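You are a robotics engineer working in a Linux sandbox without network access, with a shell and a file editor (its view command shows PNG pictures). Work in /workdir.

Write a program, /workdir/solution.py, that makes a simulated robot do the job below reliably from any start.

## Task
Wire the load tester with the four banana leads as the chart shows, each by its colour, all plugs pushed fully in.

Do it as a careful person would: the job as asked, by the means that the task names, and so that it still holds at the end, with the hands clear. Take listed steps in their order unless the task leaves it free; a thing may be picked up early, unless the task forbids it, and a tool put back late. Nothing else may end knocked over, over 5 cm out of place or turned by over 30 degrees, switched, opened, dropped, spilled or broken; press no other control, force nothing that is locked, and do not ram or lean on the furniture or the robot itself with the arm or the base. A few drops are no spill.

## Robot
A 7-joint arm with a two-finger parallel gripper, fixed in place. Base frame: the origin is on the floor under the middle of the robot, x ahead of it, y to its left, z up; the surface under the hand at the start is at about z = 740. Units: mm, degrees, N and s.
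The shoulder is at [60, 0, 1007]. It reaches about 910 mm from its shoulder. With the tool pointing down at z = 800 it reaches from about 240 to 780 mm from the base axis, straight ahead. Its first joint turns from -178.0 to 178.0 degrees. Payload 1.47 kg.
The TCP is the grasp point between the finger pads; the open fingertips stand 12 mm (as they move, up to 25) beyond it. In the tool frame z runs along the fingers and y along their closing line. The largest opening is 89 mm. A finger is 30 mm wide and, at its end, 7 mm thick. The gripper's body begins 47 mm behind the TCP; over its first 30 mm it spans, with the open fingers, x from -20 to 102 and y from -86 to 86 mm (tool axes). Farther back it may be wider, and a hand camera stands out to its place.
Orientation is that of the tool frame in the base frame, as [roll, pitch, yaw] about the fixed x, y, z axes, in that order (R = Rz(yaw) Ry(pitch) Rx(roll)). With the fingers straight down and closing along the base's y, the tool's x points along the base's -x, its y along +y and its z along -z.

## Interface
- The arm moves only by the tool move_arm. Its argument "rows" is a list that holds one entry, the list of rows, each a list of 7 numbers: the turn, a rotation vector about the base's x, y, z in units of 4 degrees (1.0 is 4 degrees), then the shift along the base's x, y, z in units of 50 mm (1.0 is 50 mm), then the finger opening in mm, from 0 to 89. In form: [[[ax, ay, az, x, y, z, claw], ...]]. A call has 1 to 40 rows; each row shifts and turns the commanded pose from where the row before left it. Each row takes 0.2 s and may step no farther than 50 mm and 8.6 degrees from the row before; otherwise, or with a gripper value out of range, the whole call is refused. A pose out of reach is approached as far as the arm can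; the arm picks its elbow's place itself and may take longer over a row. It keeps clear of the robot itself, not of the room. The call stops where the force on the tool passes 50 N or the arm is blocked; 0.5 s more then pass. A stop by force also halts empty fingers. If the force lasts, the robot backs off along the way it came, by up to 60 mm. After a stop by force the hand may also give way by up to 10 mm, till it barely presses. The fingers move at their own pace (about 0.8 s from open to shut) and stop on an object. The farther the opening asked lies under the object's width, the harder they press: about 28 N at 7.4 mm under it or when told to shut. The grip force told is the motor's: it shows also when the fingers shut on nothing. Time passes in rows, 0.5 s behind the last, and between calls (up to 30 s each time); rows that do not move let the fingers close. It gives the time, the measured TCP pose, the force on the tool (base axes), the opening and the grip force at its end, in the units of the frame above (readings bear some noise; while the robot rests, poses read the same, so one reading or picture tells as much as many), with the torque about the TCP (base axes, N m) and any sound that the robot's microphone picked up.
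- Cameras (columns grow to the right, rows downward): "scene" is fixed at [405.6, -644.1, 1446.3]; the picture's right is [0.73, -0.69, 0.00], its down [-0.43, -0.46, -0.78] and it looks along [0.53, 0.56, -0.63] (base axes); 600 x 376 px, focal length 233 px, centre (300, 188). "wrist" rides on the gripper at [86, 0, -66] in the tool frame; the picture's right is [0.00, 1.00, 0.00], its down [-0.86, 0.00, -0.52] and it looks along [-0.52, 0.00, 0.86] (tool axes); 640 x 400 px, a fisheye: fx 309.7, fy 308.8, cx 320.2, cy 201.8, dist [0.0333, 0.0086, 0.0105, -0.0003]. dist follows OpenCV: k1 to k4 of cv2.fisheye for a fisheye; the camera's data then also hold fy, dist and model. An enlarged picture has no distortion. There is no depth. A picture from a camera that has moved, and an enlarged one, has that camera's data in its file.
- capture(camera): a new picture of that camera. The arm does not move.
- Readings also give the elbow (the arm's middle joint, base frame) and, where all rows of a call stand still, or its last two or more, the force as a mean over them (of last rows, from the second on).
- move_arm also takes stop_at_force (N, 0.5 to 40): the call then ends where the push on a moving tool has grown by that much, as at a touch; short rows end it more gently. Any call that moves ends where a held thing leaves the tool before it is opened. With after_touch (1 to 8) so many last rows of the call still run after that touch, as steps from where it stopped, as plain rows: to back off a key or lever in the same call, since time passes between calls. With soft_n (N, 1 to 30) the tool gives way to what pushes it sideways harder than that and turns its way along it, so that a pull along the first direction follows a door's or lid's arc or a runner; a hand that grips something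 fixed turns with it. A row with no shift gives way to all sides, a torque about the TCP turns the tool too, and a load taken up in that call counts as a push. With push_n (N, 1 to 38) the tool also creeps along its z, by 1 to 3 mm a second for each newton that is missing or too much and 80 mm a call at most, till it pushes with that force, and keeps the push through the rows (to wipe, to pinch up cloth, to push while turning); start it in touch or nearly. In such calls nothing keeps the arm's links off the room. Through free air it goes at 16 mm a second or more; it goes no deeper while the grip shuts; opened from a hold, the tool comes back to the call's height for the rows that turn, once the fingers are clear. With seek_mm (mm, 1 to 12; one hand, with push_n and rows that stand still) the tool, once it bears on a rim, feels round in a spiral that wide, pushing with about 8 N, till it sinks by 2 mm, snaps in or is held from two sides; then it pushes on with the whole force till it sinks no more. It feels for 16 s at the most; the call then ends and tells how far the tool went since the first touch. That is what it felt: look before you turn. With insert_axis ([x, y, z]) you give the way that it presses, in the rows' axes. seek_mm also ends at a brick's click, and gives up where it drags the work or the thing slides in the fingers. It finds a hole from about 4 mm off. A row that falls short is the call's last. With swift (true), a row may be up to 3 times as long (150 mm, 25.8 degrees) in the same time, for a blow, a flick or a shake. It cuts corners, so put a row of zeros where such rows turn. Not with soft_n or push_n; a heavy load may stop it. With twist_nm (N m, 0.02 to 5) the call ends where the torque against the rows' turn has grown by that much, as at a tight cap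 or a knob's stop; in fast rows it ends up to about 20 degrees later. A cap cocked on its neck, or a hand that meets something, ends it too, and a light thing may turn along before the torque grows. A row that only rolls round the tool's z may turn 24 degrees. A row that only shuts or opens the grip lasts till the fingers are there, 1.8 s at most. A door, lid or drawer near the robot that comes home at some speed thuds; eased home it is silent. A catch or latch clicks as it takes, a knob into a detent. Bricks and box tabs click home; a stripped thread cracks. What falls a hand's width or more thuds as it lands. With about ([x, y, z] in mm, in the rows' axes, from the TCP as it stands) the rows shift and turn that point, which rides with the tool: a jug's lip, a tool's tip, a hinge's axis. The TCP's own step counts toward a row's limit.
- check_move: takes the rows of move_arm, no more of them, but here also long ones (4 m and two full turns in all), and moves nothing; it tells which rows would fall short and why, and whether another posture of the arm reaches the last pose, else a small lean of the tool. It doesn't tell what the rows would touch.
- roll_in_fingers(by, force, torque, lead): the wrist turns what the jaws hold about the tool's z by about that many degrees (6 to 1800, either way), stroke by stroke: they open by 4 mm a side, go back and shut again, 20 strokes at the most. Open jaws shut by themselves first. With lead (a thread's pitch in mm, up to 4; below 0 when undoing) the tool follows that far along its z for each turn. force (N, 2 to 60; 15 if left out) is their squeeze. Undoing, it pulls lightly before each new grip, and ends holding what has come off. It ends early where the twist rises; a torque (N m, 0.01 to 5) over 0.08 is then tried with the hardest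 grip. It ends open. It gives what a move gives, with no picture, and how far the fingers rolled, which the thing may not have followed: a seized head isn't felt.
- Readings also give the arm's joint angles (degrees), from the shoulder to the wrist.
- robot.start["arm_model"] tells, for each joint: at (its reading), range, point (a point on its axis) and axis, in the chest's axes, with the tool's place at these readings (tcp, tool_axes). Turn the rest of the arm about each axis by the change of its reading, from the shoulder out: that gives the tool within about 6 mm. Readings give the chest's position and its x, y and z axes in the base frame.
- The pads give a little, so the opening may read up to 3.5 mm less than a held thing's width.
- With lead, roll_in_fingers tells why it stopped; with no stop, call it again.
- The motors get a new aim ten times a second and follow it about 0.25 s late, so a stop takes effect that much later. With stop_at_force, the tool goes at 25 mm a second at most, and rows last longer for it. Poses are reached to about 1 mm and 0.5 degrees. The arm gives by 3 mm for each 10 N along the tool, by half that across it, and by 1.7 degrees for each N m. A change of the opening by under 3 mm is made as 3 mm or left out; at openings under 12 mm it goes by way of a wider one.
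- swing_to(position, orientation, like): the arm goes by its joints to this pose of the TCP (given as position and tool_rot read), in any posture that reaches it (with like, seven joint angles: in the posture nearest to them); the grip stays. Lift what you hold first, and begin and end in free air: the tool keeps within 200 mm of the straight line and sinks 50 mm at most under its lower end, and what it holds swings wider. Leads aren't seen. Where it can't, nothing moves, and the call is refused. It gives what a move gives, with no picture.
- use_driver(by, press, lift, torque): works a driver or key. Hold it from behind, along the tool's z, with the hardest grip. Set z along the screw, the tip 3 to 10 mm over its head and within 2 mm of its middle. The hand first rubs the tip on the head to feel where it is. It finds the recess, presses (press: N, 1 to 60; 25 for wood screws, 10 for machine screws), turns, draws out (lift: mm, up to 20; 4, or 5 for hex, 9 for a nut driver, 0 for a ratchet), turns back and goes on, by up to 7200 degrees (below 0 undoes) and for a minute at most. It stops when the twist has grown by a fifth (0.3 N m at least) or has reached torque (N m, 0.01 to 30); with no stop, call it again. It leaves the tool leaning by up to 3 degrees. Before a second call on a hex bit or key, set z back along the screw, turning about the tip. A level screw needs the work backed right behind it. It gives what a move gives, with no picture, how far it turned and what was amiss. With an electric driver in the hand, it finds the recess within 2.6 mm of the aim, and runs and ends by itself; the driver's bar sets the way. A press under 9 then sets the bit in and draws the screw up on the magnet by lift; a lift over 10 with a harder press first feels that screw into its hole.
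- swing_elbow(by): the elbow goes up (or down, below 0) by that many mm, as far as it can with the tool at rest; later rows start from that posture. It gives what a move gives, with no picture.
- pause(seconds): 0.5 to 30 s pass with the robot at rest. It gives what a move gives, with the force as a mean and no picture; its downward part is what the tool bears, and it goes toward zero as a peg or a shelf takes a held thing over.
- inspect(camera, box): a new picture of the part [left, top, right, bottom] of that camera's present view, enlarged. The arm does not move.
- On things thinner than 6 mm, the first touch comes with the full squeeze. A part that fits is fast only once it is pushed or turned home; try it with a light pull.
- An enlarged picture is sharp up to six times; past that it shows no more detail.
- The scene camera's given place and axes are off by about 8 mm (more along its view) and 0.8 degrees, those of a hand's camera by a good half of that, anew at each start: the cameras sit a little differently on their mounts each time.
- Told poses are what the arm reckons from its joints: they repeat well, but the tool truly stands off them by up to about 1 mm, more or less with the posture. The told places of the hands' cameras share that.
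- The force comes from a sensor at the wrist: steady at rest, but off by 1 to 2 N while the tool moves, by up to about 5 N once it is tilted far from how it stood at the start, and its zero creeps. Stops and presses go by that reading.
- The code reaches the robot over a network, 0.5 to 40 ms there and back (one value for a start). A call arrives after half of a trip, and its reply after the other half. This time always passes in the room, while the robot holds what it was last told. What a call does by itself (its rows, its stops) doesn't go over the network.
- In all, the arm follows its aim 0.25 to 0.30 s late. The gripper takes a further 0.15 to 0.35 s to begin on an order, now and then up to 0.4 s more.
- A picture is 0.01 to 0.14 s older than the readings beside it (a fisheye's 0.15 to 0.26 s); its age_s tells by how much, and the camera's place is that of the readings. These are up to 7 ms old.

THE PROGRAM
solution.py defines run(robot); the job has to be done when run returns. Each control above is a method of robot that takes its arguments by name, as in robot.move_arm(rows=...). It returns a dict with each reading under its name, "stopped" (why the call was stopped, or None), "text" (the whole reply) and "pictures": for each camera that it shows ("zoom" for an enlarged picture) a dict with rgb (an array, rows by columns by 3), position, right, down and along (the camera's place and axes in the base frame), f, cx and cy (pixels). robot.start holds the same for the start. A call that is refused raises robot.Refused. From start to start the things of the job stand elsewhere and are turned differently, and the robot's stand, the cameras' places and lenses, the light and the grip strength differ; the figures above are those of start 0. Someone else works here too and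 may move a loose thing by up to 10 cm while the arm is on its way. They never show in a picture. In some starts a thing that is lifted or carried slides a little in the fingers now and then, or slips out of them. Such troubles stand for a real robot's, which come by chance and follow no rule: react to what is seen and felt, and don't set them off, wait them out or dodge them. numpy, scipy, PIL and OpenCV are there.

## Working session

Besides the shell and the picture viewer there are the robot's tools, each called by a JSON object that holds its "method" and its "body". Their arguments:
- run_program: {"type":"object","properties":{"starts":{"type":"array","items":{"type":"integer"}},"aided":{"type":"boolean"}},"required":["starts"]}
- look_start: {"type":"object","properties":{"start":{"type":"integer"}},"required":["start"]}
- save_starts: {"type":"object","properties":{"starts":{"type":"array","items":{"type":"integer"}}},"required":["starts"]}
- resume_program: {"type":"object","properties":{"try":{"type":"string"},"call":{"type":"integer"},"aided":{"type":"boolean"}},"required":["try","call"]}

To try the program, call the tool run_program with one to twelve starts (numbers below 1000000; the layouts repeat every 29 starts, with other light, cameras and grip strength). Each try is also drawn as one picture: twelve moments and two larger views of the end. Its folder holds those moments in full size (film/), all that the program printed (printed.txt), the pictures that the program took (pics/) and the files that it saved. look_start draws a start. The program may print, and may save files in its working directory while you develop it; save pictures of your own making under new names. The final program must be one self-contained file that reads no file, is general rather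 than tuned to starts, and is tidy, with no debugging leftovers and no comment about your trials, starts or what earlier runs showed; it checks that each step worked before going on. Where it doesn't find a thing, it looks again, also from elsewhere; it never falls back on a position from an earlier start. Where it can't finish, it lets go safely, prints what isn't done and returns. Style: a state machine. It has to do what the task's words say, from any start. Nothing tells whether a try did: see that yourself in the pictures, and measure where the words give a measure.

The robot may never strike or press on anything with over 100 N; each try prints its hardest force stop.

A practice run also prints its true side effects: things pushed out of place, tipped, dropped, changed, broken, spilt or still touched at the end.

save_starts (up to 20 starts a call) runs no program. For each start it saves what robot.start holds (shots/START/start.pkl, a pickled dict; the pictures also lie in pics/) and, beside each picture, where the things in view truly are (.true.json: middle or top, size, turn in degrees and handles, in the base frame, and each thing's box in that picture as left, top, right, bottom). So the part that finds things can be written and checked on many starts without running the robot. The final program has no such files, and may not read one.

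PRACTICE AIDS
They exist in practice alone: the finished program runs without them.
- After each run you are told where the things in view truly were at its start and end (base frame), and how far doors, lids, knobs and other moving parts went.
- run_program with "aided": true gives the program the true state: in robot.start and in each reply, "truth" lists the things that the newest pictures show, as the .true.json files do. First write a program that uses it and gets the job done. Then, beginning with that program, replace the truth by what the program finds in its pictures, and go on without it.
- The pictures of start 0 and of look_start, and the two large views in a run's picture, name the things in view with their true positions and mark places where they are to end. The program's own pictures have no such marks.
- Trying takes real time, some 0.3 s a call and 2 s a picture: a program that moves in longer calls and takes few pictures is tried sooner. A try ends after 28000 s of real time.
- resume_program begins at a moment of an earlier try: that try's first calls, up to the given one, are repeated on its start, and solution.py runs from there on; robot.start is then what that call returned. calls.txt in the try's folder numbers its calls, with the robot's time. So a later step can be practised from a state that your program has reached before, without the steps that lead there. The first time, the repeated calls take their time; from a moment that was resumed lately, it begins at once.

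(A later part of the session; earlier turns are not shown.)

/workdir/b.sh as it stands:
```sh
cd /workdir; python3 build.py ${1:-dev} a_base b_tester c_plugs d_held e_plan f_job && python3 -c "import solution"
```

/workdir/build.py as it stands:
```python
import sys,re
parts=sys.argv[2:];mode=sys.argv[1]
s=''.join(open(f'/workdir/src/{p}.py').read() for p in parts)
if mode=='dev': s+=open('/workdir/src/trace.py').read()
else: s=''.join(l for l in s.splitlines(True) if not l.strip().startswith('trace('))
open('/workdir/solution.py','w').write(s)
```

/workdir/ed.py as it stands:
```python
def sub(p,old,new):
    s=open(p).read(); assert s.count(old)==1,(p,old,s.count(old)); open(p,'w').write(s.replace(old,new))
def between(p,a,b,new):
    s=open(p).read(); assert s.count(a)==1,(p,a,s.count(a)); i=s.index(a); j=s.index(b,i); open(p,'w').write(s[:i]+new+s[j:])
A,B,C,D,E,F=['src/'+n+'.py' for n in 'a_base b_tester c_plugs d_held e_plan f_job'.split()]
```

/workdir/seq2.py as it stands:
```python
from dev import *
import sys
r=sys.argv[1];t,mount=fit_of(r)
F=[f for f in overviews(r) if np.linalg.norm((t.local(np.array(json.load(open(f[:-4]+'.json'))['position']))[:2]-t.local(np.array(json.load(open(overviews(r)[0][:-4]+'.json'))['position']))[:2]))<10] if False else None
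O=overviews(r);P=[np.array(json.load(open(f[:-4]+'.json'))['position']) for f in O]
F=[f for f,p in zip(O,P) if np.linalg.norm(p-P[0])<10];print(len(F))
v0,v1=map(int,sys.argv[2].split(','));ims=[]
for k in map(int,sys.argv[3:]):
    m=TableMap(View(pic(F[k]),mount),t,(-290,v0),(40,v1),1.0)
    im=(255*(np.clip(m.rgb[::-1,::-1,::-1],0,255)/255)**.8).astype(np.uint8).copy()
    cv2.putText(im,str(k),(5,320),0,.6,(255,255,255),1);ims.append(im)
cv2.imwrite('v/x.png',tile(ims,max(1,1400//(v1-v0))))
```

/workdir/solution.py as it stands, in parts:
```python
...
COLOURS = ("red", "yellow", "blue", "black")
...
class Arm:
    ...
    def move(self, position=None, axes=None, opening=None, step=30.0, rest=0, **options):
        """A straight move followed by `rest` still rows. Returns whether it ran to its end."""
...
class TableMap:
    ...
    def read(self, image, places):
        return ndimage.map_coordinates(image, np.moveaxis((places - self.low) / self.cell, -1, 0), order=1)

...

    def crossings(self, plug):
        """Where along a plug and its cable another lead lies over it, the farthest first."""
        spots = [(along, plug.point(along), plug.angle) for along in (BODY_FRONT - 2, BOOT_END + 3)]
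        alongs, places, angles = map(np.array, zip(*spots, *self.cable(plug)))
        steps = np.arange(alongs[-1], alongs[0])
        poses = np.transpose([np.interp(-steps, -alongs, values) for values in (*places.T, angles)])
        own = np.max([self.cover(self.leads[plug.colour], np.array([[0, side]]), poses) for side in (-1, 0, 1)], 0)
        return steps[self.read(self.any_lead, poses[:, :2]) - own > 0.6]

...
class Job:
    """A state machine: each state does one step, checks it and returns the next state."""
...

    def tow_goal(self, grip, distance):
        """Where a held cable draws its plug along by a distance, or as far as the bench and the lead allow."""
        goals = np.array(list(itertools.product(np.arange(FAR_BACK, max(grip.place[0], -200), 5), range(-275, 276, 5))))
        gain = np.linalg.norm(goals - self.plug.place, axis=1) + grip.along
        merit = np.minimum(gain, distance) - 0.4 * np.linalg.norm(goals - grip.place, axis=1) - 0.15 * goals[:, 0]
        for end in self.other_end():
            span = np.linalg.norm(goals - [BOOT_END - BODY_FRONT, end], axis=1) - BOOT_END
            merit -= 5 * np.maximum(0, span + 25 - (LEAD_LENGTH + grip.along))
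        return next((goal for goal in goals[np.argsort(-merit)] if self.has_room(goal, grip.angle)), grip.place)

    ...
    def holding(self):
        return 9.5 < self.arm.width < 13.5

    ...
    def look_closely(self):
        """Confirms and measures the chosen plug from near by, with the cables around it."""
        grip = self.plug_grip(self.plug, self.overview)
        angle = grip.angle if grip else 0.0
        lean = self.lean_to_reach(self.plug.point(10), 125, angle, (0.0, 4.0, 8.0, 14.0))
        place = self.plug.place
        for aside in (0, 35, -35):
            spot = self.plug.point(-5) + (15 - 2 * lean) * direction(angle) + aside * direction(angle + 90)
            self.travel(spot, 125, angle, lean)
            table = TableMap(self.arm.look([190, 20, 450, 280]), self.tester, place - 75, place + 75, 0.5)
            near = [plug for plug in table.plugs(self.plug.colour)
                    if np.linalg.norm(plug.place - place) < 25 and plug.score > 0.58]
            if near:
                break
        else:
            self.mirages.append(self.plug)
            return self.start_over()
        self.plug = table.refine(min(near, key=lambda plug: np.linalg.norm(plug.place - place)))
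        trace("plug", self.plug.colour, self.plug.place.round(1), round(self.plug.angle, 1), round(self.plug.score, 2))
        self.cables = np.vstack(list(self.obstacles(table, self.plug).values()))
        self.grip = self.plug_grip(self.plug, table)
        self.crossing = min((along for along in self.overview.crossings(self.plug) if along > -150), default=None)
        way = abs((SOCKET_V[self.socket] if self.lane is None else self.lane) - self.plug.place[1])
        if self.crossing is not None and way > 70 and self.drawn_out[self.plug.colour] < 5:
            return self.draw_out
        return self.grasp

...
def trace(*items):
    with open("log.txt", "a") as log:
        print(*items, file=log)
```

View /workdir/v/x.png

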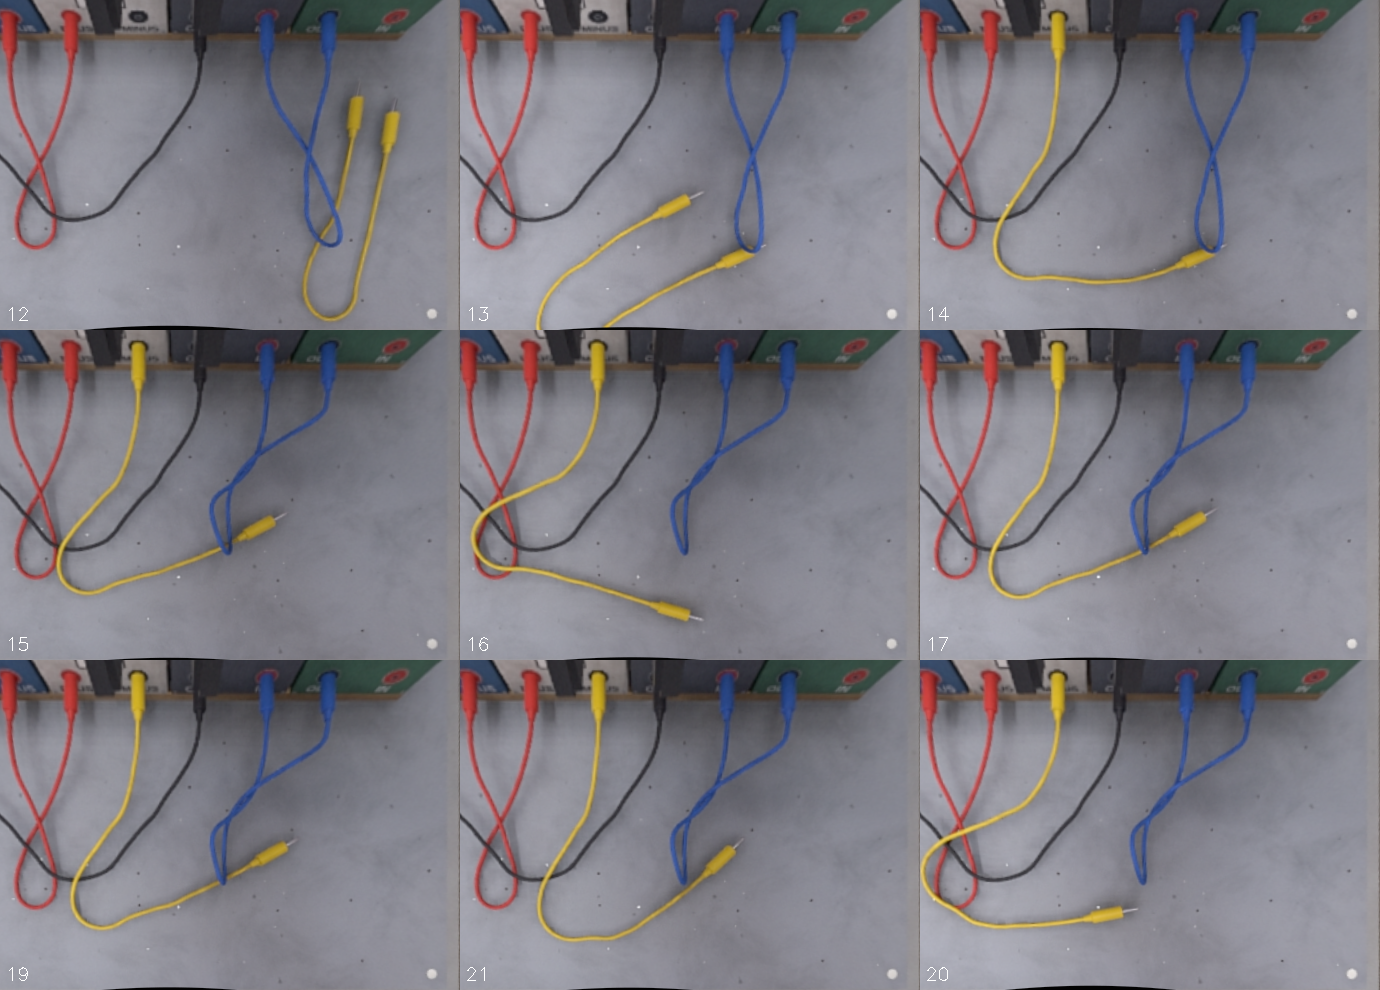

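```bash
cd /workdir && cat > e8.py <<'E'
from ed import *
sub(C,'''    def crossings(self, plug):
        """Where along a plug and its cable another lead lies over it, the farthest first."""''','''    def crossings(self, plug, colour):
        """Where along a plug and its cable the lead of a colour lies over it."""''')
sub(C,"self.read(self.any_lead, poses[:, :2]) - own > 0.6","self.read(self.leads[colour], poses[:, :2]) - own > 0.6")
sub(F,'''        self.crossing = min((along for along in self.overview.crossings(self.plug) if along > -150), default=None)
''','''        self.crossing = min((along for colour in COLOURS if self.may_snare(colour)
                             for along in self.overview.crossings(self.plug, colour) if along > -150), default=None)
''')
sub(F,'''    def tow_goal(''','''    def may_snare(self, colour):
        """Whether a lead can hold the present one back; not so one that is seated between its sockets."""
        seated = [socket for socket in self.filled if self.wiring[socket] == colour]
        first, last = (socket for socket, wanted in enumerate(self.wiring) if wanted == self.plug.colour)
        return len(seated) < 2 or not any(first < socket < last for socket in seated)

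    def tow_goal(''')
E
python3 e8.py && sh b.sh && python3 lint.py && cat > inject.py <<'E'


def run(robot):
    import random
    rng = random.Random(int(robot.start["pictures"]["scene"]["rgb"].sum()))
    job = Job(robot)
    left = [4]

    def faulty(state, chance):
        def wrapped():
            if left[0] and job.holding() and rng.random() < chance:
                left[0] -= 1
                trace("FAILED INJECTED-" + state.__name__, 0)
                job.arm.move(opening=16.0, rest=3)
                job.arm.move(opening=0.0, rest=3)
            return state()
        wrapped.__name__ = state.__name__
        return wrapped
    job.align = faulty(job.align, 0.2)
    job.feel = faulty(job.feel, 0.1)
    job.insert = faulty(job.insert, 0.1)
    job.run()
E
cat inject.py >> solution.py
```

```text
long lines: []
```

{"method": "run_program", "body": {"starts": [73,75,76,87,88,89,93,94], "aided": true}}

```text
start 73: the program ran to its end; ended at 724 s after 490 calls; force stops 0; side effects: none; picture: runs/029_start73/film.png
truly, at the start (base frame, mm): blue banana lead middle [294.0, 389.0, 743.0]; blue banana plug middle [379.0, 480.0, 746.0], turned 125.0 degrees; blue banana plug middle [409.0, 437.0, 746.0], turned 125.0 degrees; red banana lead middle [342.0, 323.0, 743.0]; red banana plug middle [452.0, 384.0, 746.0], turned 107.0 degrees; red banana plug middle [467.0, 334.0, 746.0], turned 107.0 degrees; black banana lead middle [506.0, 140.0, 743.0]; black banana plug middle [532.0, 262.0, 746.0], turned 156.0 degrees; black banana plug middle [580.0, 241.0, 746.0], turned 156.0 degrees; yellow banana lead middle [607.0, 92.0, 743.0]; yellow banana plug middle [689.0, 187.0, 746.0], turned 127.0 degrees; yellow banana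 plug middle [720.0, 145.0, 746.0], turned 127.0 degrees
truly, at the end (base frame, mm): blue banana lead middle [577.0, 191.0, 782.0]; blue banana plug middle [678.0, 247.0, 780.0], turned -45.0 degrees; blue banana plug middle [639.0, 286.0, 780.0], turned -45.0 degrees; red banana lead middle [406.0, 349.0, 760.0]; red banana plug middle [476.0, 449.0, 780.0], turned 135.0 degrees; red banana plug middle [515.0, 410.0, 780.0], turned 135.0 degrees; black banana lead middle [439.0, 335.0, 763.0]; black banana plug middle [434.0, 491.0, 780.0], turned 135.0 degrees; black banana plug middle [596.0, 328.0, 780.0], turned 135.0 degrees; yellow banana lead middle [564.0, 210.0, 763.0]; yellow banana plug middle [558.0, 367.0, 780.0], turned 135.0 degrees; yellow banana plug middle [720.0, 205.0, 780.0], turned 135.0 degrees; wiring chart middle [712.0, 487.0, 873.0], turned -44.0 degrees
All eight plugs are fully in.

start 75: the program ran to its end; ended at 848 s after 579 calls; force stops 0; side effects: none; picture: runs/029_start75/film.png
truly, at the start (base frame, mm): blue banana lead middle [378.0, -98.0, 743.0]; blue banana plug middle [501.0, -76.0, 746.0], turned 88.0 degrees; blue banana plug middle [499.0, -128.0, 746.0], turned 88.0 degrees; red banana lead middle [384.0, -258.0, 743.0]; red banana plug middle [497.0, -200.0, 746.0], turned 106.0 degrees; red banana plug middle [507.0, -251.0, 746.0], turned 105.0 degrees; black banana lead middle [333.0, -368.0, 744.0]; black banana plug middle [442.0, -328.0, 746.0], turned -65.0 degrees; black banana plug middle [456.0, -376.0, 747.0], turned -98.0 degrees; yellow banana lead middle [372.0, -480.0, 743.0]; yellow banana plug middle [470.0, -403.0, 746.0], turned 116.0 degrees; yellow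 banana plug middle [493.0, -450.0, 746.0], turned 116.0 degrees; blue capacitor middle [493.0, 145.0, 772.0], turned 90.0 degrees; brass thumb nut middle [338.0, 125.0, 752.0], turned 90.0 degrees; orange terminal plug middle [435.0, 145.0, 759.0], turned 90.0 degrees; blue capacitor middle [553.0, 145.0, 772.0], turned 90.0 degrees
truly, at the end (base frame, mm): blue banana lead middle [437.0, -370.0, 772.0]; blue banana plug middle [554.0, -350.0, 780.0], turned 90.0 degrees; blue banana plug middle [554.0, -404.0, 780.0], turned -91.0 degrees; red banana lead middle [434.0, -141.0, 761.0]; red banana plug middle [554.0, -119.0, 780.0], turned 90.0 degrees; red banana plug middle [554.0, -175.0, 780.0], turned 90.0 degrees; black banana lead middle [453.0, -176.0, 767.0]; black banana plug middle [554.0, -60.0, 780.0], turned -90.0 degrees; black banana plug middle [554.0, -289.0, 780.0], turned 90.0 degrees; yellow banana lead middle [448.0, -349.0, 761.0]; yellow banana plug middle [554.0, -235.0, 780.0], turned 90.0 degrees; yellow banana plug middle [554.0, -465.0, 780.0], turned 90.0 degrees; wiring chart middle [743.0, -243.0, 873.0], turned -90.0 degrees
All eight plugs are fully in.

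start 76: the program ran to its end; ended at 820 s after 527 calls; force stops 0; side effects: none; picture: runs/029_start76/film.png
truly, at the start (base frame, mm): blue banana lead middle [359.0, 400.0, 743.0]; blue banana plug middle [373.0, 523.0, 746.0], turned 161.0 degrees; blue banana plug middle [424.0, 508.0, 746.0], turned 157.0 degrees; red banana lead middle [389.0, 378.0, 745.0]; red banana plug middle [468.0, 480.0, 746.0], turned 133.0 degrees; red banana plug middle [495.0, 436.0, 746.0], turned 133.0 degrees; black banana lead middle [418.0, 268.0, 743.0]; black banana plug middle [516.0, 344.0, 746.0], turned 116.0 degrees; black banana plug middle [539.0, 298.0, 746.0], turned 116.0 degrees; yellow banana lead middle [603.0, 143.0, 743.0]; yellow banana plug middle [659.0, 255.0, 746.0], turned 141.0 degrees; yellow banana plug middle [700.0, 222.0, 746.0], turned 141.0 degrees; brass thumb nut middle [151.0, 540.0, 752.0], turned 135.0 degrees; orange terminal plug middle [205.0, 622.0, 759.0], turned 135.0 degrees; brass thumb nut middle [108.0, 582.0, 752.0], turned 135.0 degrees; blue capacitor middle [246.0, 663.0, 772.0], turned 135.0 degrees
truly, at the end (base frame, mm): blue banana lead middle [565.0, 268.0, 774.0]; blue banana plug middle [639.0, 357.0, 780.0], turned 135.0 degrees; blue banana plug middle [678.0, 318.0, 780.0], turned -45.0 degrees; red banana lead middle [416.0, 416.0, 763.0]; red banana plug middle [476.0, 519.0, 780.0], turned -45.0 degrees; red banana plug middle [515.0, 480.0, 780.0], turned -45.0 degrees; black banana lead middle [439.0, 405.0, 764.0]; black banana plug middle [434.0, 562.0, 780.0], turned 135.0 degrees; black banana plug middle [596.0, 399.0, 780.0], turned 135.0 degrees; yellow banana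 lead middle [564.0, 281.0, 761.0]; yellow banana plug middle [557.0, 438.0, 780.0], turned 135.0 degrees; yellow banana plug middle [720.0, 275.0, 780.0], turned 135.0 degrees; wiring chart middle [706.0, 561.0, 873.0], turned -46.0 degrees
All eight plugs are fully in.

start 87: the program ran to its end; ended at 891 s after 602 calls; force stops 0; side effects: none; picture: runs/029_start87/film.png
truly, at the start (base frame, mm): blue banana lead middle [279.0, 287.0, 743.0]; blue banana plug middle [321.0, 405.0, 746.0], turned 148.0 degrees; blue banana plug middle [365.0, 377.0, 746.0], turned 148.0 degrees; red banana lead middle [370.0, 250.0, 743.0]; red banana plug middle [448.0, 348.0, 746.0], turned 130.0 degrees; red banana plug middle [481.0, 308.0, 746.0], turned 130.0 degrees; black banana lead middle [460.0, 151.0, 743.0]; black banana plug middle [516.0, 263.0, 746.0], turned 142.0 degrees; black banana plug middle [556.0, 231.0, 746.0], turned 142.0 degrees; yellow banana lead middle [547.0, 76.0, 743.0]; yellow banana plug middle [612.0, 183.0, 746.0], turned 137.0 degrees; yellow banana plug middle [650.0, 147.0, 746.0], turned 137.0 degrees; brass thumb nut middle [115.0, 433.0, 752.0], turned 135.0 degrees; brass thumb nut middle [73.0, 476.0, 752.0], turned 135.0 degrees; orange terminal plug middle [170.0, 516.0, 759.0], turned 135.0 degrees; blue capacitor middle [211.0, 557.0, 772.0], turned 135.0 degrees
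truly, at the end (base frame, mm): blue banana lead middle [550.0, 142.0, 771.0]; blue banana plug middle [604.0, 251.0, 780.0], turned 135.0 degrees; blue banana plug middle [642.0, 212.0, 780.0], turned -45.0 degrees; red banana lead middle [375.0, 309.0, 760.0]; red banana plug middle [441.0, 413.0, 780.0], turned 135.0 degrees; red banana plug middle [480.0, 374.0, 780.0], turned 135.0 degrees; black banana lead middle [404.0, 299.0, 764.0]; black banana plug middle [398.0, 456.0, 780.0], turned 135.0 degrees; black banana plug middle [561.0, 293.0, 780.0], turned 135.0 degrees; yellow banana lead middle [527.0, 177.0, 762.0]; yellow banana plug middle [522.0, 332.0, 780.0], turned 135.0 degrees; yellow banana plug middle [685.0, 169.0, 780.0], turned 135.0 degrees; wiring chart middle [680.0, 451.0, 873.0], turned -45.0 degrees
All eight plugs are fully in.

start 88: the program ran to its end; ended at 1363 s after 855 calls; force stops 0; side effects: none; picture: runs/029_start88/film.png
truly, at the start (base frame, mm): blue banana lead middle [392.0, 200.0, 743.0]; blue banana plug middle [415.0, 323.0, 746.0], turned 158.0 degrees; blue banana plug middle [463.0, 303.0, 746.0], turned 158.0 degrees; red banana lead middle [479.0, 96.0, 743.0]; red banana plug middle [515.0, 216.0, 746.0], turned 151.0 degrees; red banana plug middle [561.0, 192.0, 746.0], turned 151.0 degrees; black banana lead middle [568.0, 39.0, 743.0]; black banana plug middle [621.0, 152.0, 746.0], turned 143.0 degrees; black banana plug middle [662.0, 121.0, 746.0], turned 143.0 degrees; yellow banana lead middle [664.0, -35.0, 743.0]; yellow banana plug middle [725.0, 74.0, 746.0], turned 139.0 degrees; yellow banana plug middle [764.0, 39.0, 746.0], turned 139.0 degrees
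truly, at the end (base frame, mm): blue banana lead middle [591.0, 103.0, 764.0]; blue banana plug middle [713.0, 141.0, 780.0], turned -45.0 degrees; blue banana plug middle [674.0, 180.0, 780.0], turned -45.0 degrees; red banana lead middle [471.0, 234.0, 759.0]; red banana plug middle [550.0, 304.0, 780.0], turned 135.0 degrees; red banana plug middle [511.0, 342.0, 780.0], turned 135.0 degrees; black banana lead middle [488.0, 240.0, 768.0]; black banana plug middle [632.0, 222.0, 780.0], turned 135.0 degrees; black banana plug middle [469.0, 385.0, 780.0], turned 135.0 degrees; yellow banana lead middle [609.0, 115.0, 765.0]; yellow banana plug middle [755.0, 99.0, 780.0], turned 135.0 degrees; yellow banana plug middle [593.0, 261.0, 780.0], turned 135.0 degrees; wiring chart middle [754.0, 376.0, 873.0], turned -44.0 degrees
All eight plugs are fully in.

start 89: the program ran to its end; ended at 804 s after 548 calls; force stops 0; side effects: none; picture: runs/029_start89/film.png
truly, at the start (base frame, mm): blue banana lead middle [51.0, 319.0, 743.0]; blue banana plug middle [84.0, 440.0, 746.0], turned 153.0 degrees; blue banana plug middle [130.0, 416.0, 746.0], turned 153.0 degrees; red banana lead middle [170.0, 394.0, 743.0]; red banana plug middle [152.0, 518.0, 746.0], turned 176.0 degrees; red banana plug middle [204.0, 514.0, 746.0], turned 176.0 degrees; black banana lead middle [308.0, 373.0, 743.0]; black banana plug middle [280.0, 495.0, 746.0], turned -179.0 degrees; black banana plug middle [332.0, 496.0, 746.0], turned -179.0 degrees; yellow banana lead middle [510.0, 397.0, 743.0]; yellow banana plug middle [475.0, 517.0, 746.0], turned -176.0 degrees; yellow banana plug middle [526.0, 521.0, 746.0], turned -176.0 degrees
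truly, at the end (base frame, mm): blue banana lead middle [367.0, 440.0, 767.0]; blue banana plug middle [350.0, 554.0, 780.0], turned -180.0 degrees; blue banana plug middle [405.0, 554.0, 780.0], turned -1.0 degrees; red banana lead middle [141.0, 434.0, 760.0]; red banana plug middle [120.0, 554.0, 780.0], turned 180.0 degrees; red banana plug middle [175.0, 554.0, 780.0], turned 180.0 degrees; black banana lead middle [175.0, 447.0, 763.0]; black banana plug middle [60.0, 554.0, 780.0], turned -180.0 degrees; black banana plug middle [290.0, 554.0, 780.0], turned 180.0 degrees; yellow banana lead middle [356.0, 462.0, 776.0]; yellow banana plug middle [465.0, 554.0, 780.0], turned 180.0 degrees; yellow banana plug middle [235.0, 554.0, 780.0], turned 180.0 degrees; wiring chart middle [269.0, 750.0, 873.0], turned 0.0 degrees
All eight plugs are fully in.

start 93: the program ran to its end; ended at 954 s after 641 calls; force stops 0; side effects: none; picture: runs/029_start93/film.png
truly, at the start (base frame, mm): blue banana lead middle [323.0, 355.0, 743.0]; blue banana plug middle [401.0, 452.0, 746.0], turned 129.0 degrees; blue banana plug middle [434.0, 412.0, 746.0], turned 129.0 degrees; red banana lead middle [430.0, 228.0, 743.0]; red banana plug middle [477.0, 344.0, 746.0], turned 146.0 degrees; red banana plug middle [521.0, 315.0, 746.0], turned 146.0 degrees; black banana lead middle [506.0, 190.0, 743.0]; black banana plug middle [566.0, 300.0, 746.0], turned 139.0 degrees; black banana plug middle [605.0, 265.0, 746.0], turned 139.0 degrees; yellow banana lead middle [484.0, 111.0, 744.0]; yellow banana plug middle [591.0, 174.0, 746.0], turned 115.0 degrees; yellow banana plug middle [607.0, 128.0, 746.0], turned 108.0 degrees
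truly, at the end (base frame, mm): blue banana lead middle [566.0, 201.0, 773.0]; blue banana plug middle [639.0, 286.0, 780.0], turned 135.0 degrees; blue banana plug middle [678.0, 247.0, 780.0], turned -45.0 degrees; red banana lead middle [406.0, 349.0, 760.0]; red banana plug middle [476.0, 449.0, 780.0], turned 135.0 degrees; red banana plug middle [515.0, 410.0, 780.0], turned 135.0 degrees; black banana lead middle [439.0, 335.0, 763.0]; black banana plug middle [434.0, 491.0, 780.0], turned 134.0 degrees; black banana plug middle [596.0, 328.0, 780.0], turned 135.0 degrees; yellow banana lead middle [563.0, 212.0, 762.0]; yellow banana plug middle [558.0, 367.0, 780.0], turned 135.0 degrees; yellow banana plug middle [720.0, 205.0, 780.0], turned 135.0 degrees; wiring chart middle [715.0, 486.0, 873.0], turned -45.0 degrees
All eight plugs are fully in.

start 94: the program ran to its end; ended at 928 s after 615 calls; force stops 0; side effects: none; picture: runs/029_start94/film.png
truly, at the start (base frame, mm): blue banana lead middle [345.0, 248.0, 743.0]; blue banana plug middle [387.0, 366.0, 746.0], turned 148.0 degrees; blue banana plug middle [431.0, 339.0, 746.0], turned 148.0 degrees; red banana lead middle [440.0, 217.0, 743.0]; red banana plug middle [507.0, 323.0, 746.0], turned 136.0 degrees; red banana plug middle [544.0, 286.0, 746.0], turned 136.0 degrees; black banana lead middle [532.0, 153.0, 743.0]; black banana plug middle [610.0, 250.0, 746.0], turned 129.0 degrees; black banana plug middle [643.0, 210.0, 746.0], turned 129.0 degrees; yellow banana lead middle [541.0, 44.0, 743.0]; yellow banana plug middle [642.0, 118.0, 746.0], turned 114.0 degrees; yellow banana plug middle [663.0, 70.0, 746.0], turned 114.0 degrees; brass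 thumb nut middle [186.0, 433.0, 752.0], turned 135.0 degrees; wiring chart middle [748.0, 449.0, 873.0], turned -45.0 degrees; orange terminal plug middle [240.0, 516.0, 759.0], turned 135.0 degrees; blue capacitor middle [281.0, 557.0, 772.0], turned 135.0 degrees
truly, at the end (base frame, mm): blue banana lead middle [618.0, 146.0, 764.0]; blue banana plug middle [674.0, 251.0, 780.0], turned -45.0 degrees; blue banana plug middle [713.0, 212.0, 780.0], turned -45.0 degrees; red banana lead middle [445.0, 310.0, 761.0]; red banana plug middle [512.0, 413.0, 780.0], turned 135.0 degrees; red banana plug middle [550.0, 374.0, 780.0], turned 135.0 degrees; black banana lead middle [477.0, 298.0, 760.0]; black banana plug middle [469.0, 456.0, 780.0], turned 135.0 degrees; black banana plug middle [632.0, 293.0, 780.0], turned 135.0 degrees; yellow banana lead middle [598.0, 175.0, 765.0]; yellow banana plug middle [593.0, 332.0, 780.0], turned 135.0 degrees; yellow banana plug middle [755.0, 169.0, 780.0], turned 135.0 degrees; wiring chart middle [748.0, 449.0, 873.0], turned -45.0 degrees
All eight plugs are fully in.
```

```bash
cd /workdir && sh b.sh; grep -c INJECTED runs/029_*/log.txt; python3 sm.py runs/029_start{88,93,94} | cut -c1-220
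```

```text
runs/029_start73/log.txt:3
runs/029_start75/log.txt:4
runs/029_start76/log.txt:4
runs/029_start87/log.txt:4
runs/029_start88/log.txt:4
runs/029_start89/log.txt:4
runs/029_start93/log.txt:4
runs/029_start94/log.txt:4
--- 029_start88
red(-82,2)16° s0.3 SET DOWN -80 25 20 aside 
bla(-67,-69)9° s0.1 SET DOWN -80 -10 0 aside 
bla(-60,-120)8° s0.2 SET DOWN -80 -45 0 aside 
blu(-92,198)22° s0.2 h[-1.6 0.0 -0]0.91 f0.4 FAILED INJECTED-insert 0 FAILED blue 0.0 
blu(-22,-84)-23° o29 s0.1 FAILED INJECTED-align 0 FAILED blue 0.0 
blu(-69,132)41° s0.2 SET DOWN -170 45 0 aside 
red(-96,51)16° TOW@-165.0(-252,-1) by142>(-256.,-210.) s0.2 TOW width 2.0 
red(-164,-48)55° @13.0 s5.9 FAILED red 20.0 
red(-164,-48)56° @30.0 s0.3 SET DOWN -128 25 0 
red(-168,56)54° sw(-6,19) s2.7 SET DOWN -170 65 0 
red(-160,74)37° s0.1 h[-1.3 -0.0 0]0.94 FAILED INJECTED-feel 0 FAILED red 0.0 
blu(-70,-77)30° s0.0 FAILED INJECTED-align 0 FAILED blue 0.0 
red(-57,145)24° s0.1 h[-1.3 0.4 1]0.91 f0.5 snap >1 home 17.0 21 
blu(-118,92)40° TOW@-65.0(-166,49) by45>(-206.,25.) s0.2 TOW width 4.8 STOP{in row 3: the held thing left the tool; the comman} TAUT FAILED blue 19.6 
red(-101,10)-74° REV sw(5,26) s0.2 SET DOWN -125 20 168 
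red(-105,3)-29° TOW@-165.0(-189,127) by186>(-256.,150.) s-0.2 TOW width 2.4 
red(-134,51)-35° o22 s-0.2 h[-0.8 0.3 0]0.79 f1.2 snap >2 home 17.2 23 
bla(-85,-21)21° TOW@-175.0(-244,-95) by182>(-256.,-275.) s0.2 TOW width 2.4 
bla(-167,-114)58° TOW@-115.0(-234,-208) by72>(-256.,-275.) s0.3 TOW width 2.4 
bla(-176,-154)60° @-3.0 sw(0,0) s0.3 FAILED black 16.8 FAILED black 19.6 FAILED black 19.6 
blu(-133,132)64° sw(16,6) s3.6 SET DOWN -155 135 0 
blu(-144,143)38° s0.3 h[-1.1 -0.1 3]0.91 h[0.5 0.3 1]0.92 f1.2 snap >5 home 16.9 22 
blu(-62,-152)-12° s0.3 h[-2.7 -0.2 0]0.9 f0.4 snap >6 home 17.6 21 
yel(-62,-200)27° s0.2 h[-1.9 0.3 1]0.92 f0.1 snap >7 home 17.0 20 
bla(-207,-185)-157° FAILED black 19.6 
bla(-207,-185)-157° @21.0 o36 sw(2,20) s1.8 FAILED black 3.2 
bla(-182,-174)24° @-15.0 sw(-27,1) s2.3 SET DOWN -174 -50 0 
bla(-158,-48)6° s0.4 h[-1.0 0.2 -0]0.88 f0.5 snap >4 home 17.3 22 
yel(-33,-254)2° s0.2 h[-1.5 0.3 0]0.82 f0.5 snap >3 home 16.9 21 
bla(-142,-207)-55° s0.0 h[-1.4 0.2 1]0.91 f0.7 snap >0 home 17.1 21 
seats 0:0.0/-0.25 1:-0.25/0.5 2:0.75/0.0 3:-0.25/0.5 4:1.0/0.25 5:0.25/1.25 6:1.0/0.5 7:0.25/0.5
--- 029_start93
yel(-143,-177)-27° s-0.4 SET DOWN -155 -220 0 aside 
bla(-51,-26)5° s-0.2 SET DOWN -80 -15 0 aside 
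bla(-48,-78)5° s-0.4 SET DOWN -80 -45 0 aside 
yel(-120,-131)-16° s-0.7 SET DOWN -125 -185 0 aside 
blu(-59,198)-6° o22 s-0.4 h[-1.0 0.4 0]0.87 f1.7 snap >5 home 17.0 22 
blu(-65,134)46° s-0.5 h[-0.7 0.3 1]0.85 f1.7 snap >6 home 17.0 28 
red(-82,68)12° s-0.6 FAILED INJECTED-align 0 FAILED red 0.0 
red(-54,143)10° s-0.5 h[-0.7 0.1 0]0.91 f1.7 snap >1 home 17.0 20 
red(-70,10)-22° sw(22,-9) s-0.3 FAILED INJECTED-align 0 FAILED red 0.0 
red(-38,74)-9° s-0.5 h[-1.2 0.6 0]0.77 f1.6 FAILED INJECTED-insert 0 FAILED red 0.0 
red(-25,83)-6° TOW@-35.0(-59,85) by45>(-106.,85.) s-0.4 TOW width 7.6 FAILED red 20.4 
red(-62,79)-7° s-0.4 h[-1.1 0.6 0]0.77 f1.3 snap >2 home 17.1 22 
bla(-69,-13)8° s-0.5 h[-0.5 0.5 0]0.87 f2.0 snap >0 home 17.1 20 
bla(-66,-46)-50° o34 s-1.1 h[0.3 0.5 1]0.89 f2.4 snap >4 home 16.9 21 
yel(-115,-186)-11° s-0.5 h[-0.2 0.7 1]0.81 f1.8 snap >3 home 17.0 27 
yel(-142,-227)-58° o27 s-0.4 FAILED INJECTED-align 0 FAILED yellow 0.0 
yel(-26,-173)-35° @-44.0 o27 sw(16,-24) s12.6 FAILED yellow 26.5 HOOKED 
yel(-26,-174)-35° @-44.0 o29 sw(12,-38) s12.7 FAILED yellow 28.3 HOOKED HOOKED HOOKED HOOKED HOOKED HOOKED 
yel(-27,-174)-35° TOW@-65.0(-81,-137) by45>(-126.,-125.) s-0.3 TOW width 2.7 FAILED yellow 19.5 
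yel(-71,-162)-39° s-0.4 h[-1.3 1.0 0]0.89 f1.5 snap >7 home 16.9 19 PRESS width 7.6 >0 short 18.2 35 
seats 0:1.5/0.75 1:0.75/1.75 0:0.75/0.0 1:0.0/1.0 2:0.75/-0.5 3:-0.25/0.75 4:0.25/-0.5 5:-0.5/0.0 6:1.0/-0.5 7:-0.25/0.5
--- 029_start94
bla(-55,-42)-5° s0.3 SET DOWN -80 -10 0 aside 
bla(-60,-94)-5° s0.3 SET DOWN -80 -45 0 aside 
yel(-126,-158)-21° s0.2 SET DOWN -110 -185 0 aside 
blu(-131,198)13° s0.2 h[-2.1 0.8 -0]0.9 f0.1 FAILED INJECTED-insert 0 FAILED blue 0.0 
blu(-24,-77)-12° o22 s0.3 FAILED INJECTED-align 0 FAILED blue 0.0 
blu(-104,128)48° s0.3 SET DOWN -140 45 20 aside 
red(-77,82)1° s0.1 h[-1.5 0.5 0]0.93 f0.7 snap >1 home 16.9 20 
red(-74,28)0° s0.2 h[-1.9 0.1 0]0.79 f0.4 snap >2 home 17.0 22 
blu(-55,-82)-3° s0.4 FAILED INJECTED-align 0 FAILED blue 0.0 
blu(-46,-84)-8° TOW@-35.0(-81,-80) by45>(-126.,-80.) s0.2 TOW width 7.5 FAILED blue 20.4 
bla(-69,-10)3° s0.3 FAILED INJECTED-align 0 FAILED black 0.0 
blu(-87,-85)-10° s0.4 h[-1.0 0.2 0]0.9 f0.5 snap >5 home 17.1 21 
blu(-138,117)54° TOW@-115.0(-198,19) by130>(-251.,-100.) s0.1 TOW width 3.7 
blu(-200,15)82° TOW@-55.0(-208,-40) by66>(-251.,-95.) s0.3 TOW width 3.1 
blu(-255,-24)106° s0.2 h[-1.2 0.5 -0]0.91 f0.5 snap >6 home 17.2 22 
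bla(-62,-52)-20° s0.0 h[-0.3 0.6 0]0.87 f1.4 snap >4 home 17.2 20 
bla(-79,168)44° sw(-14,14) s0.1 h[-1.4 0.3 0]0.9 f0.9 snap >0 home 17.2 21 
yel(-100,-186)-17° s0.1 h[-0.5 0.7 1]0.85 f1.2 snap >3 home 17.1 21 
yel(-132,-232)-48° s0.3 h[-1.4 0.3 -0]0.93 f0.5 snap >7 home 17.0 20 PRESS width 7.5 >4 short 18.2 37 
seats 0:0.5/-0.25 1:0.0/0.5 2:0.75/0.0 3:-0.25/0.75 4:1.75/1.25 5:1.0/2.0 4:0.25/-0.25 5:0.0/0.5 6:0.75/-0.25 7:0.0/0.25
```

```bash
cd /workdir && n=$(grep -n "stand 12.7" runs/029_start93/log.txt | cut -d: -f1); sed -n "$((n-34)),$((n+28))p" runs/029_start93/log.txt | cut -c1-190; python3 seq2.py runs/029_start93 -290,100 16 17 18 19
```

```text
== look_closely
   move [698.4 217.2 865. ] err [-0.  -0.  -0.3] [ 0.1  0.5 -0.1] F [ 0.76  0.2  -0.61] w 19.9 J [-27.3  62.7 166.3]  
plug yellow [ -26.2 -173.4] -35.2 1.0
== grasp
grasp at -44.0 angle -23  lean 5.0 opening 27 hits 2889 aside 0.0
SWEEP [ 16. -24.]
   move [671.6 199.3 826.6] err [-0.5 -0.6 -1.1] [-0.2  0.  -0.3] F [ 0.1  -0.04 -0.61] w 0.0 J [-28.3  86.7 162.7]  
   move [671.6 199.3 779.8] err [-0.1 -0.6 -1.3] [-0.3  0.1 -0.3] F [ 0.1  0.1 -0.3] w 0.0 J [-26.4  87.3 161.4]  
   move [643.3 205.2 778.5] err [ 0.1 -0.7 -0.9] [-0.2  0.  -0.3] F [ 1.  -0.7 -0.6] w 0.0 J [-27.   95.2 161.9]  
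   move [643.3 205.2 778.5] err [ 0.5 -3.9 -1. ] [-0.4  0.1 -0.5] F [ 0.95 -3.16 -0.33] w 26.0 J [-27.1  95.3 161.9]  
   move [643.3 205.2 781.6] err [ 0.3 -3.7 -2.4] [-0.4  0.2 -0.5] F [ 1.  -3.3 -1.6] w 26.0 J [-27.2  95.3 162. ]  
stand 12.6
   move [643.6 201.5 779.5] err [ 0.2 -1.3 -0.8] [-0.2  0.  -0.3] F [ 0.3 -1.9 -0.5] w 26.5 J [-27.1  95.5 161.5]  
FAILED yellow 26.5
   move [643.8 200.2 778.7] err [ 0.  -1.3 -1. ] [-0.2  0.  -0.3] F [-0.06 -1.2  -0.15] w 26.9 J [-27.   95.6 161.3]  
== survey
   move [643.8 198.9 860. ] err [ -0.2  -0.3 -56.6] [-0.2  0.  -0.3] F [ 0.1  0.4 -0.5] w 26.9 J [-28.3  95.4 162.2] stopped in row 8: the force on the tool changed by as much as was aske 
HOOKED
   move [649.5 204.5 803.4] err [-1.1 -1.5  0. ] [-0.1  0.3 -0. ] F [-3.1 -2.6  1.2] w 26.9 J [-28.1  93.3 162.7]  
   move [648.4 203.  860. ] err [ 0.3  0.8 -0.3] [0. 0. 0.] F [ 0.   0.  -0.4] w 26.9 J [-30.4  91.7 164.5]  
   move [ 499.5  269.9 1000. ] err [ 0.2  0.7 -0.9] [ 0.2  0.2 -0.1] F [-0.58 -0.2  -0.08] w 19.9 J [-28.3  89.4 162.3]  
loose [('yellow', [-27.0, -174.0], -36, 1.0)]
plan yellow 7 []
== look_closely
   move [697.3 217.  865. ] err [ 0.   1.  -0.7] [0.4 0.1 0.2] F [ 0.64  0.18 -0.65] w 19.9 J [-27.6  63.9 166.8]  
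plug yellow [ -25.8 -173.8] -35.1 1.0
== grasp
grasp at -44.0 angle -19  lean 5.0 opening 29 hits 1660 aside -0.0
SWEEP [ 12. -38.]
   move [679.5 186.8 826.6] err [-0.4  0.4 -0.5] [0.1 0.2 0.2] F [ 0.08 -0.07 -0.47] w 0.0 J [-27.2  85.1 156.8]  
   move [679.5 186.8 779.8] err [ 0.6  1.1 -0.8] [0.1 0.2 0.2] F [ 0.1  0.1 -0.3] w 0.0 J [-25.4  85.6 155.5]  
   move [644.  205.2 779. ] err [ 0.7  0.4 -1.2] [0.1 0.2 0.2] F [ 0.1  0.1 -0.3] w 0.0 J [-26.   94.6 157.2]  
   move [644.  205.2 779. ] err [ 2.6 -4.4 -1. ] [-0.   0.1 -0.3] F [ 1.72 -3.76 -0.47] w 27.5 J [-26.3  94.6 157.3]  
   move [644.  205.2 781.6] err [ 2.4 -4.1 -2.3] [-0.1  0.2 -0.3] F [ 2.5 -5.  -1.9] w 27.5 J [-26.4  94.6 157.4]  
stand 12.7
   move [646.4 201.1 779.6] err [ 1.  -1.5 -0.7] [0.  0.2 0. ] F [-0.2 -2.7 -0.3] w 28.3 J [-26.1  94.4 156.8]  
FAILED yellow 28.3
   move [647.4 199.6 778.9] err [ 0.5 -0.6 -1.2] [0.1 0.3 0.2] F [-1.5  -2.43  0.5 ] w 28.8 J [-26.   94.3 156.5]  
== survey
   move [647.9 199.  860. ] err [ -0.6  -0.4 -68.6] [-0.4  0.5  0.2] F [-2.1 -2.3 -0.3] w 28.8 J [-26.8  93.9 157.3] stopped in row 5: the force on the tool changed by as much as was aske 
HOOKED
   move [651.3 202.6 791.4] err [-3.2 -3.6 -0.8] [ 0.4 -0.2  0.1] F [-3.2 -3.4  0.1] w 28.8 J [-26.5  94.1 156.8] stopped in row 2: the force on the tool changed by as much as was aske 
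   move [648.1 199.  860. ] err [ -0.8  -0.2 -65.8] [-0.4  0.3 -0. ] F [-2.5 -2.6  0.2] w 28.8 J [-26.9  93.9 157.3] stopped in row 3: the force on the tool changed by as much as was aske 
HOOKED
   move [651.2 202.7 794.2] err [-3.1 -3.4 -1.1] [-0.2  0.1  0.2] F [-3.4 -3.7  0.4] w 28.3 J [-26.9  93.4 157.3] stopped in row 2: the force on the tool changed by as much as was aske 
   move [648.1 199.3 860. ] err [ -0.5  -0.5 -63.7] [ 0.4 -0.  -0.4] F [-3.4 -2.8 -0.3] w 28.8 J [-26.9  93.8 157.3] stopped in row 3: the force on the tool changed by as much as was aske 
HOOKED
   move [651.4 202.6 796.3] err [-3.5 -3.2 -0.5] [-0.1  0.   0.2] F [-3.  -3.6  0.2] w 28.8 J [-26.9  93.4 157.4] stopped in row 2: the force on the tool changed by as much as was aske 
   move [647.9 199.4 860. ] err [ -0.8  -0.4 -61.3] [0. 0. 0.] F [-2.2 -2.8 -0.4] w 28.3 J [-27.1  93.7 157.5] stopped in row 3: the force on the tool changed by as much as was aske 
HOOKED
   move [651.  202.9 798.7] err [-3.7 -3.5 -0.9] [ 0.1 -0.   0.2] F [-2.5 -3.  -0.2] w 28.8 J [-26.9  93.6 157.2] stopped in row 2: the force on the tool changed by as much as was aske 
   move [647.3 199.4 860. ] err [ -0.8  -0.3 -60.3] [-0.2 -0.3 -0.5] F [-1.5 -2.9 -1.9] w 28.3 J [-27.3  94.2 157.9] stopped in row 3: the force on the tool changed by as much as was aske 
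HOOKED
   move [650.7 203.3 799.7] err [-3.1 -3.6 -1.1] [-0.1  0.3  0.2] F [-3.1 -3.3 -0.9] w 28.8 J [-27.2  93.6 157.8] stopped in row 2: the force on the tool changed by as much as was aske 
   move [647.6 199.7 860. ] err [ -0.7  -1.1 -59.8] [ 0.2 -0.2  0. ] F [-1.2 -2.6 -2.3] w 28.3 J [-27.2  94.1 157.5] stopped in row 3: the force on the tool changed by as much as was aske 
HOOKED
   move [651.1 202.8 800.2] err [-3.6 -3.7 -0.8] [0.1 0.  0. ] F [-2.7 -3.2 -1.4] w 28.8 J [-27.   93.9 157.4] stopped in row 2: the force on the tool changed by as much as was aske 
   move [ 499.5  269.9 1000. ] err [0.  1.5 1.5] [ 0.4 -0.1 -0.2] F [-0.7  -0.05 -0.13] w 19.5 J [-28.4  89.5 162.5]  
loose [('yellow', [-28.0, -174.0], -35, 1.0)]
plan yellow 7 []
== look_closely
   move [697.2 215.7 865. ] err [-0.   1.5  1.3] [ 0.2 -0.3  0. ] F [ 0.44  0.18 -0.42] w 19.5 J [-28.4  64.9 170.1]  
plug yellow [ -27.1 -173.5] -35.0 1.0
20
```

View /workdir/v/x.png

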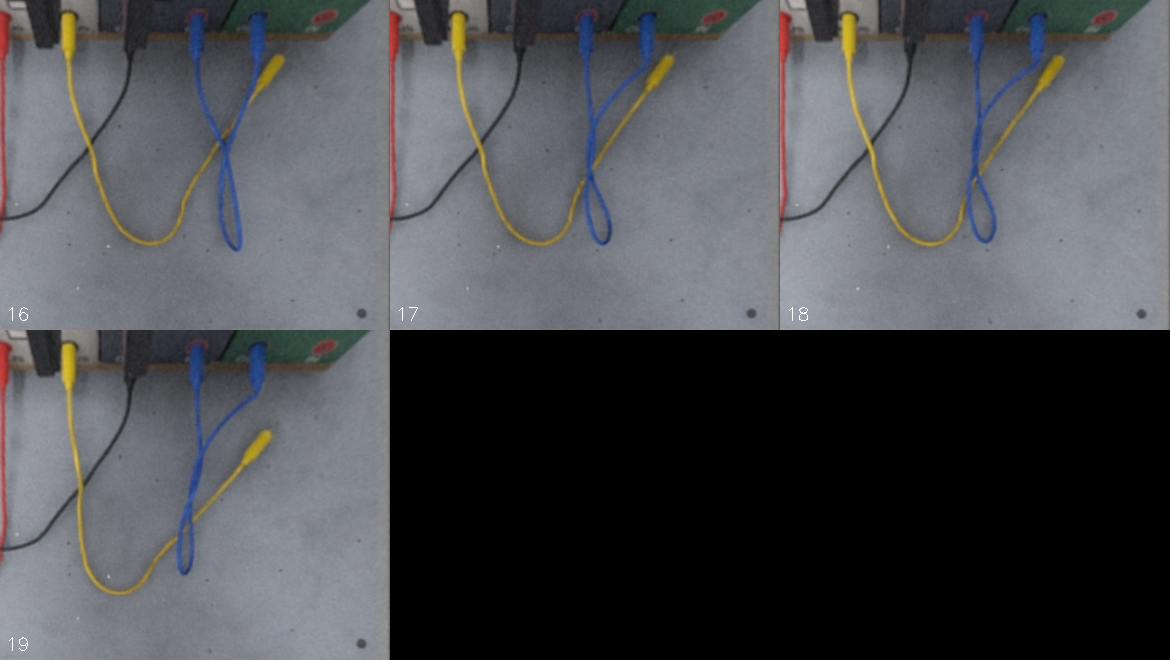

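```bash
cd /workdir && sh b.sh final && python3 lint.py; cat lint.py | head -40; grep -n "trace\|open(\|log\.txt\|import" solution.py; wc -l solution.py; python3 -m pyflakes solution.py 2>&1 | head; grep -n "#" solution.py
```

```text
long lines: []
import ast,builtins,dis,types,re,solution
src=open('solution.py').read();tree=ast.parse(src)
def walk(c):
    for i in dis.get_instructions(c):
        if i.opname=='LOAD_GLOBAL' and not hasattr(solution,i.argval) and not hasattr(builtins,i.argval): print('undefined',i.argval,c.co_name)
    for k in c.co_consts:
        if isinstance(k,types.CodeType): walk(k)
walk(compile(src,'s','exec'))
known={}
for c in [n for n in tree.body if isinstance(n,ast.ClassDef)]:
    have=set(dir(getattr(solution,c.name)))|set(getattr(getattr(solution,c.name),'__annotations__',{}))
    A=[n for n in ast.walk(c) if isinstance(n,ast.Attribute) and isinstance(n.value,ast.Name) and n.value.id=='self']
    have|={n.attr for n in A if isinstance(n.ctx,ast.Store)};known[c.name]=have
    for n in A:
        if n.attr not in have: print('no attr',c.name,n.attr,n.lineno)
for a in set(re.findall(r'\barm\.(\w+)',src))-known['Arm']: print('no arm attr',a)
for w in set(re.findall(r'def (\w+)',src))|set(re.findall(r'^(?:    )?([A-Z_]{3,})\b',src,re.M))|set(re.findall(r'self\.(\w+) =',src)):
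    if len(re.findall(r'\b'+w+r'\b',src))<2: print('unused',w)
print('long lines:',[i+1 for i,l in enumerate(src.splitlines()) if len(l)>120 and 'trace(' not in l])
6:import itertools
7:from collections import Counter
8:from dataclasses import dataclass
10:import cv2
11:import numpy as np
12:from scipy import ndimage
13:from scipy.optimize import least_squares, minimize
14:from scipy.spatial.transform import Rotation
1408 solution.py
python3.13: No module named pyflakes
19:# The tester: four modules in a row with two sockets each.
26:MAT_HALF_WIDTH = 275.0   # without its rim
27:FAR_BACK = -256.0        # the least u at which the hand works
29:# A plug, along its axis from its middle.
33:LEAD_LENGTH = 440.0      # to the middle of the other plug
34:LANE = 36.0              # the room that a lying plug needs to either side
36:# The arm and its hand.
37:STRAIGHT_ELBOW = 23.0    # the fourth joint's reading with the arm stretched out
38:FINGER_REACH = 25.4      # from the TCP to the tips of the nearly shut fingers
40:KNUCKLE = 17.0           # a finger's thickness at the height of the sockets
42:# Where along a plug the fingers may take it, and how awkward that is. Only the first three do for plugging it in.
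46:SKEWS = range(-40, 41, 4)   # of the hand against what it takes
49:# ---------------------------------------------------------------- geometry
141:# ---------------------------------------------------------------- the arm
253:# ---------------------------------------------------------------- seeing the tester and its chart
404:# ---------------------------------------------------------------- seeing the leads
467:        gloss = colour_shares(relative, 0.74)["black"]   # counts where it lies between black edges
604:# ---------------------------------------------------------------- seeing the plug in the fingers
675:# ---------------------------------------------------------------- planning
762:# ---------------------------------------------------------------- the job
777:        self.filled = set()            # sockets that hold a plug
778:        self.home = set()              # sockets whose plug was seen fully in
784:        self.mirages = []              # supposed plugs that a close look did not bear out
785:        self.tried = []                # places where a grip has not done the job
788:        self.crossing = None           # where along the plug or its cable another lead lies over it
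789:        self.eye = None                # the camera's place in the tool frame
791:        self.aims = 0                  # tries at the present socket with the present hold
804:    # ---- helpers
1095:    # ---- states
```

```bash
cd /workdir && cp solution.py solution_030_final.py && rm -rf src_v6 && cp -r src src_v6 && md5sum solution.py
```

```text
b6651b4f31fba9a0cc3841a3f3fbc5e9  solution.py
```

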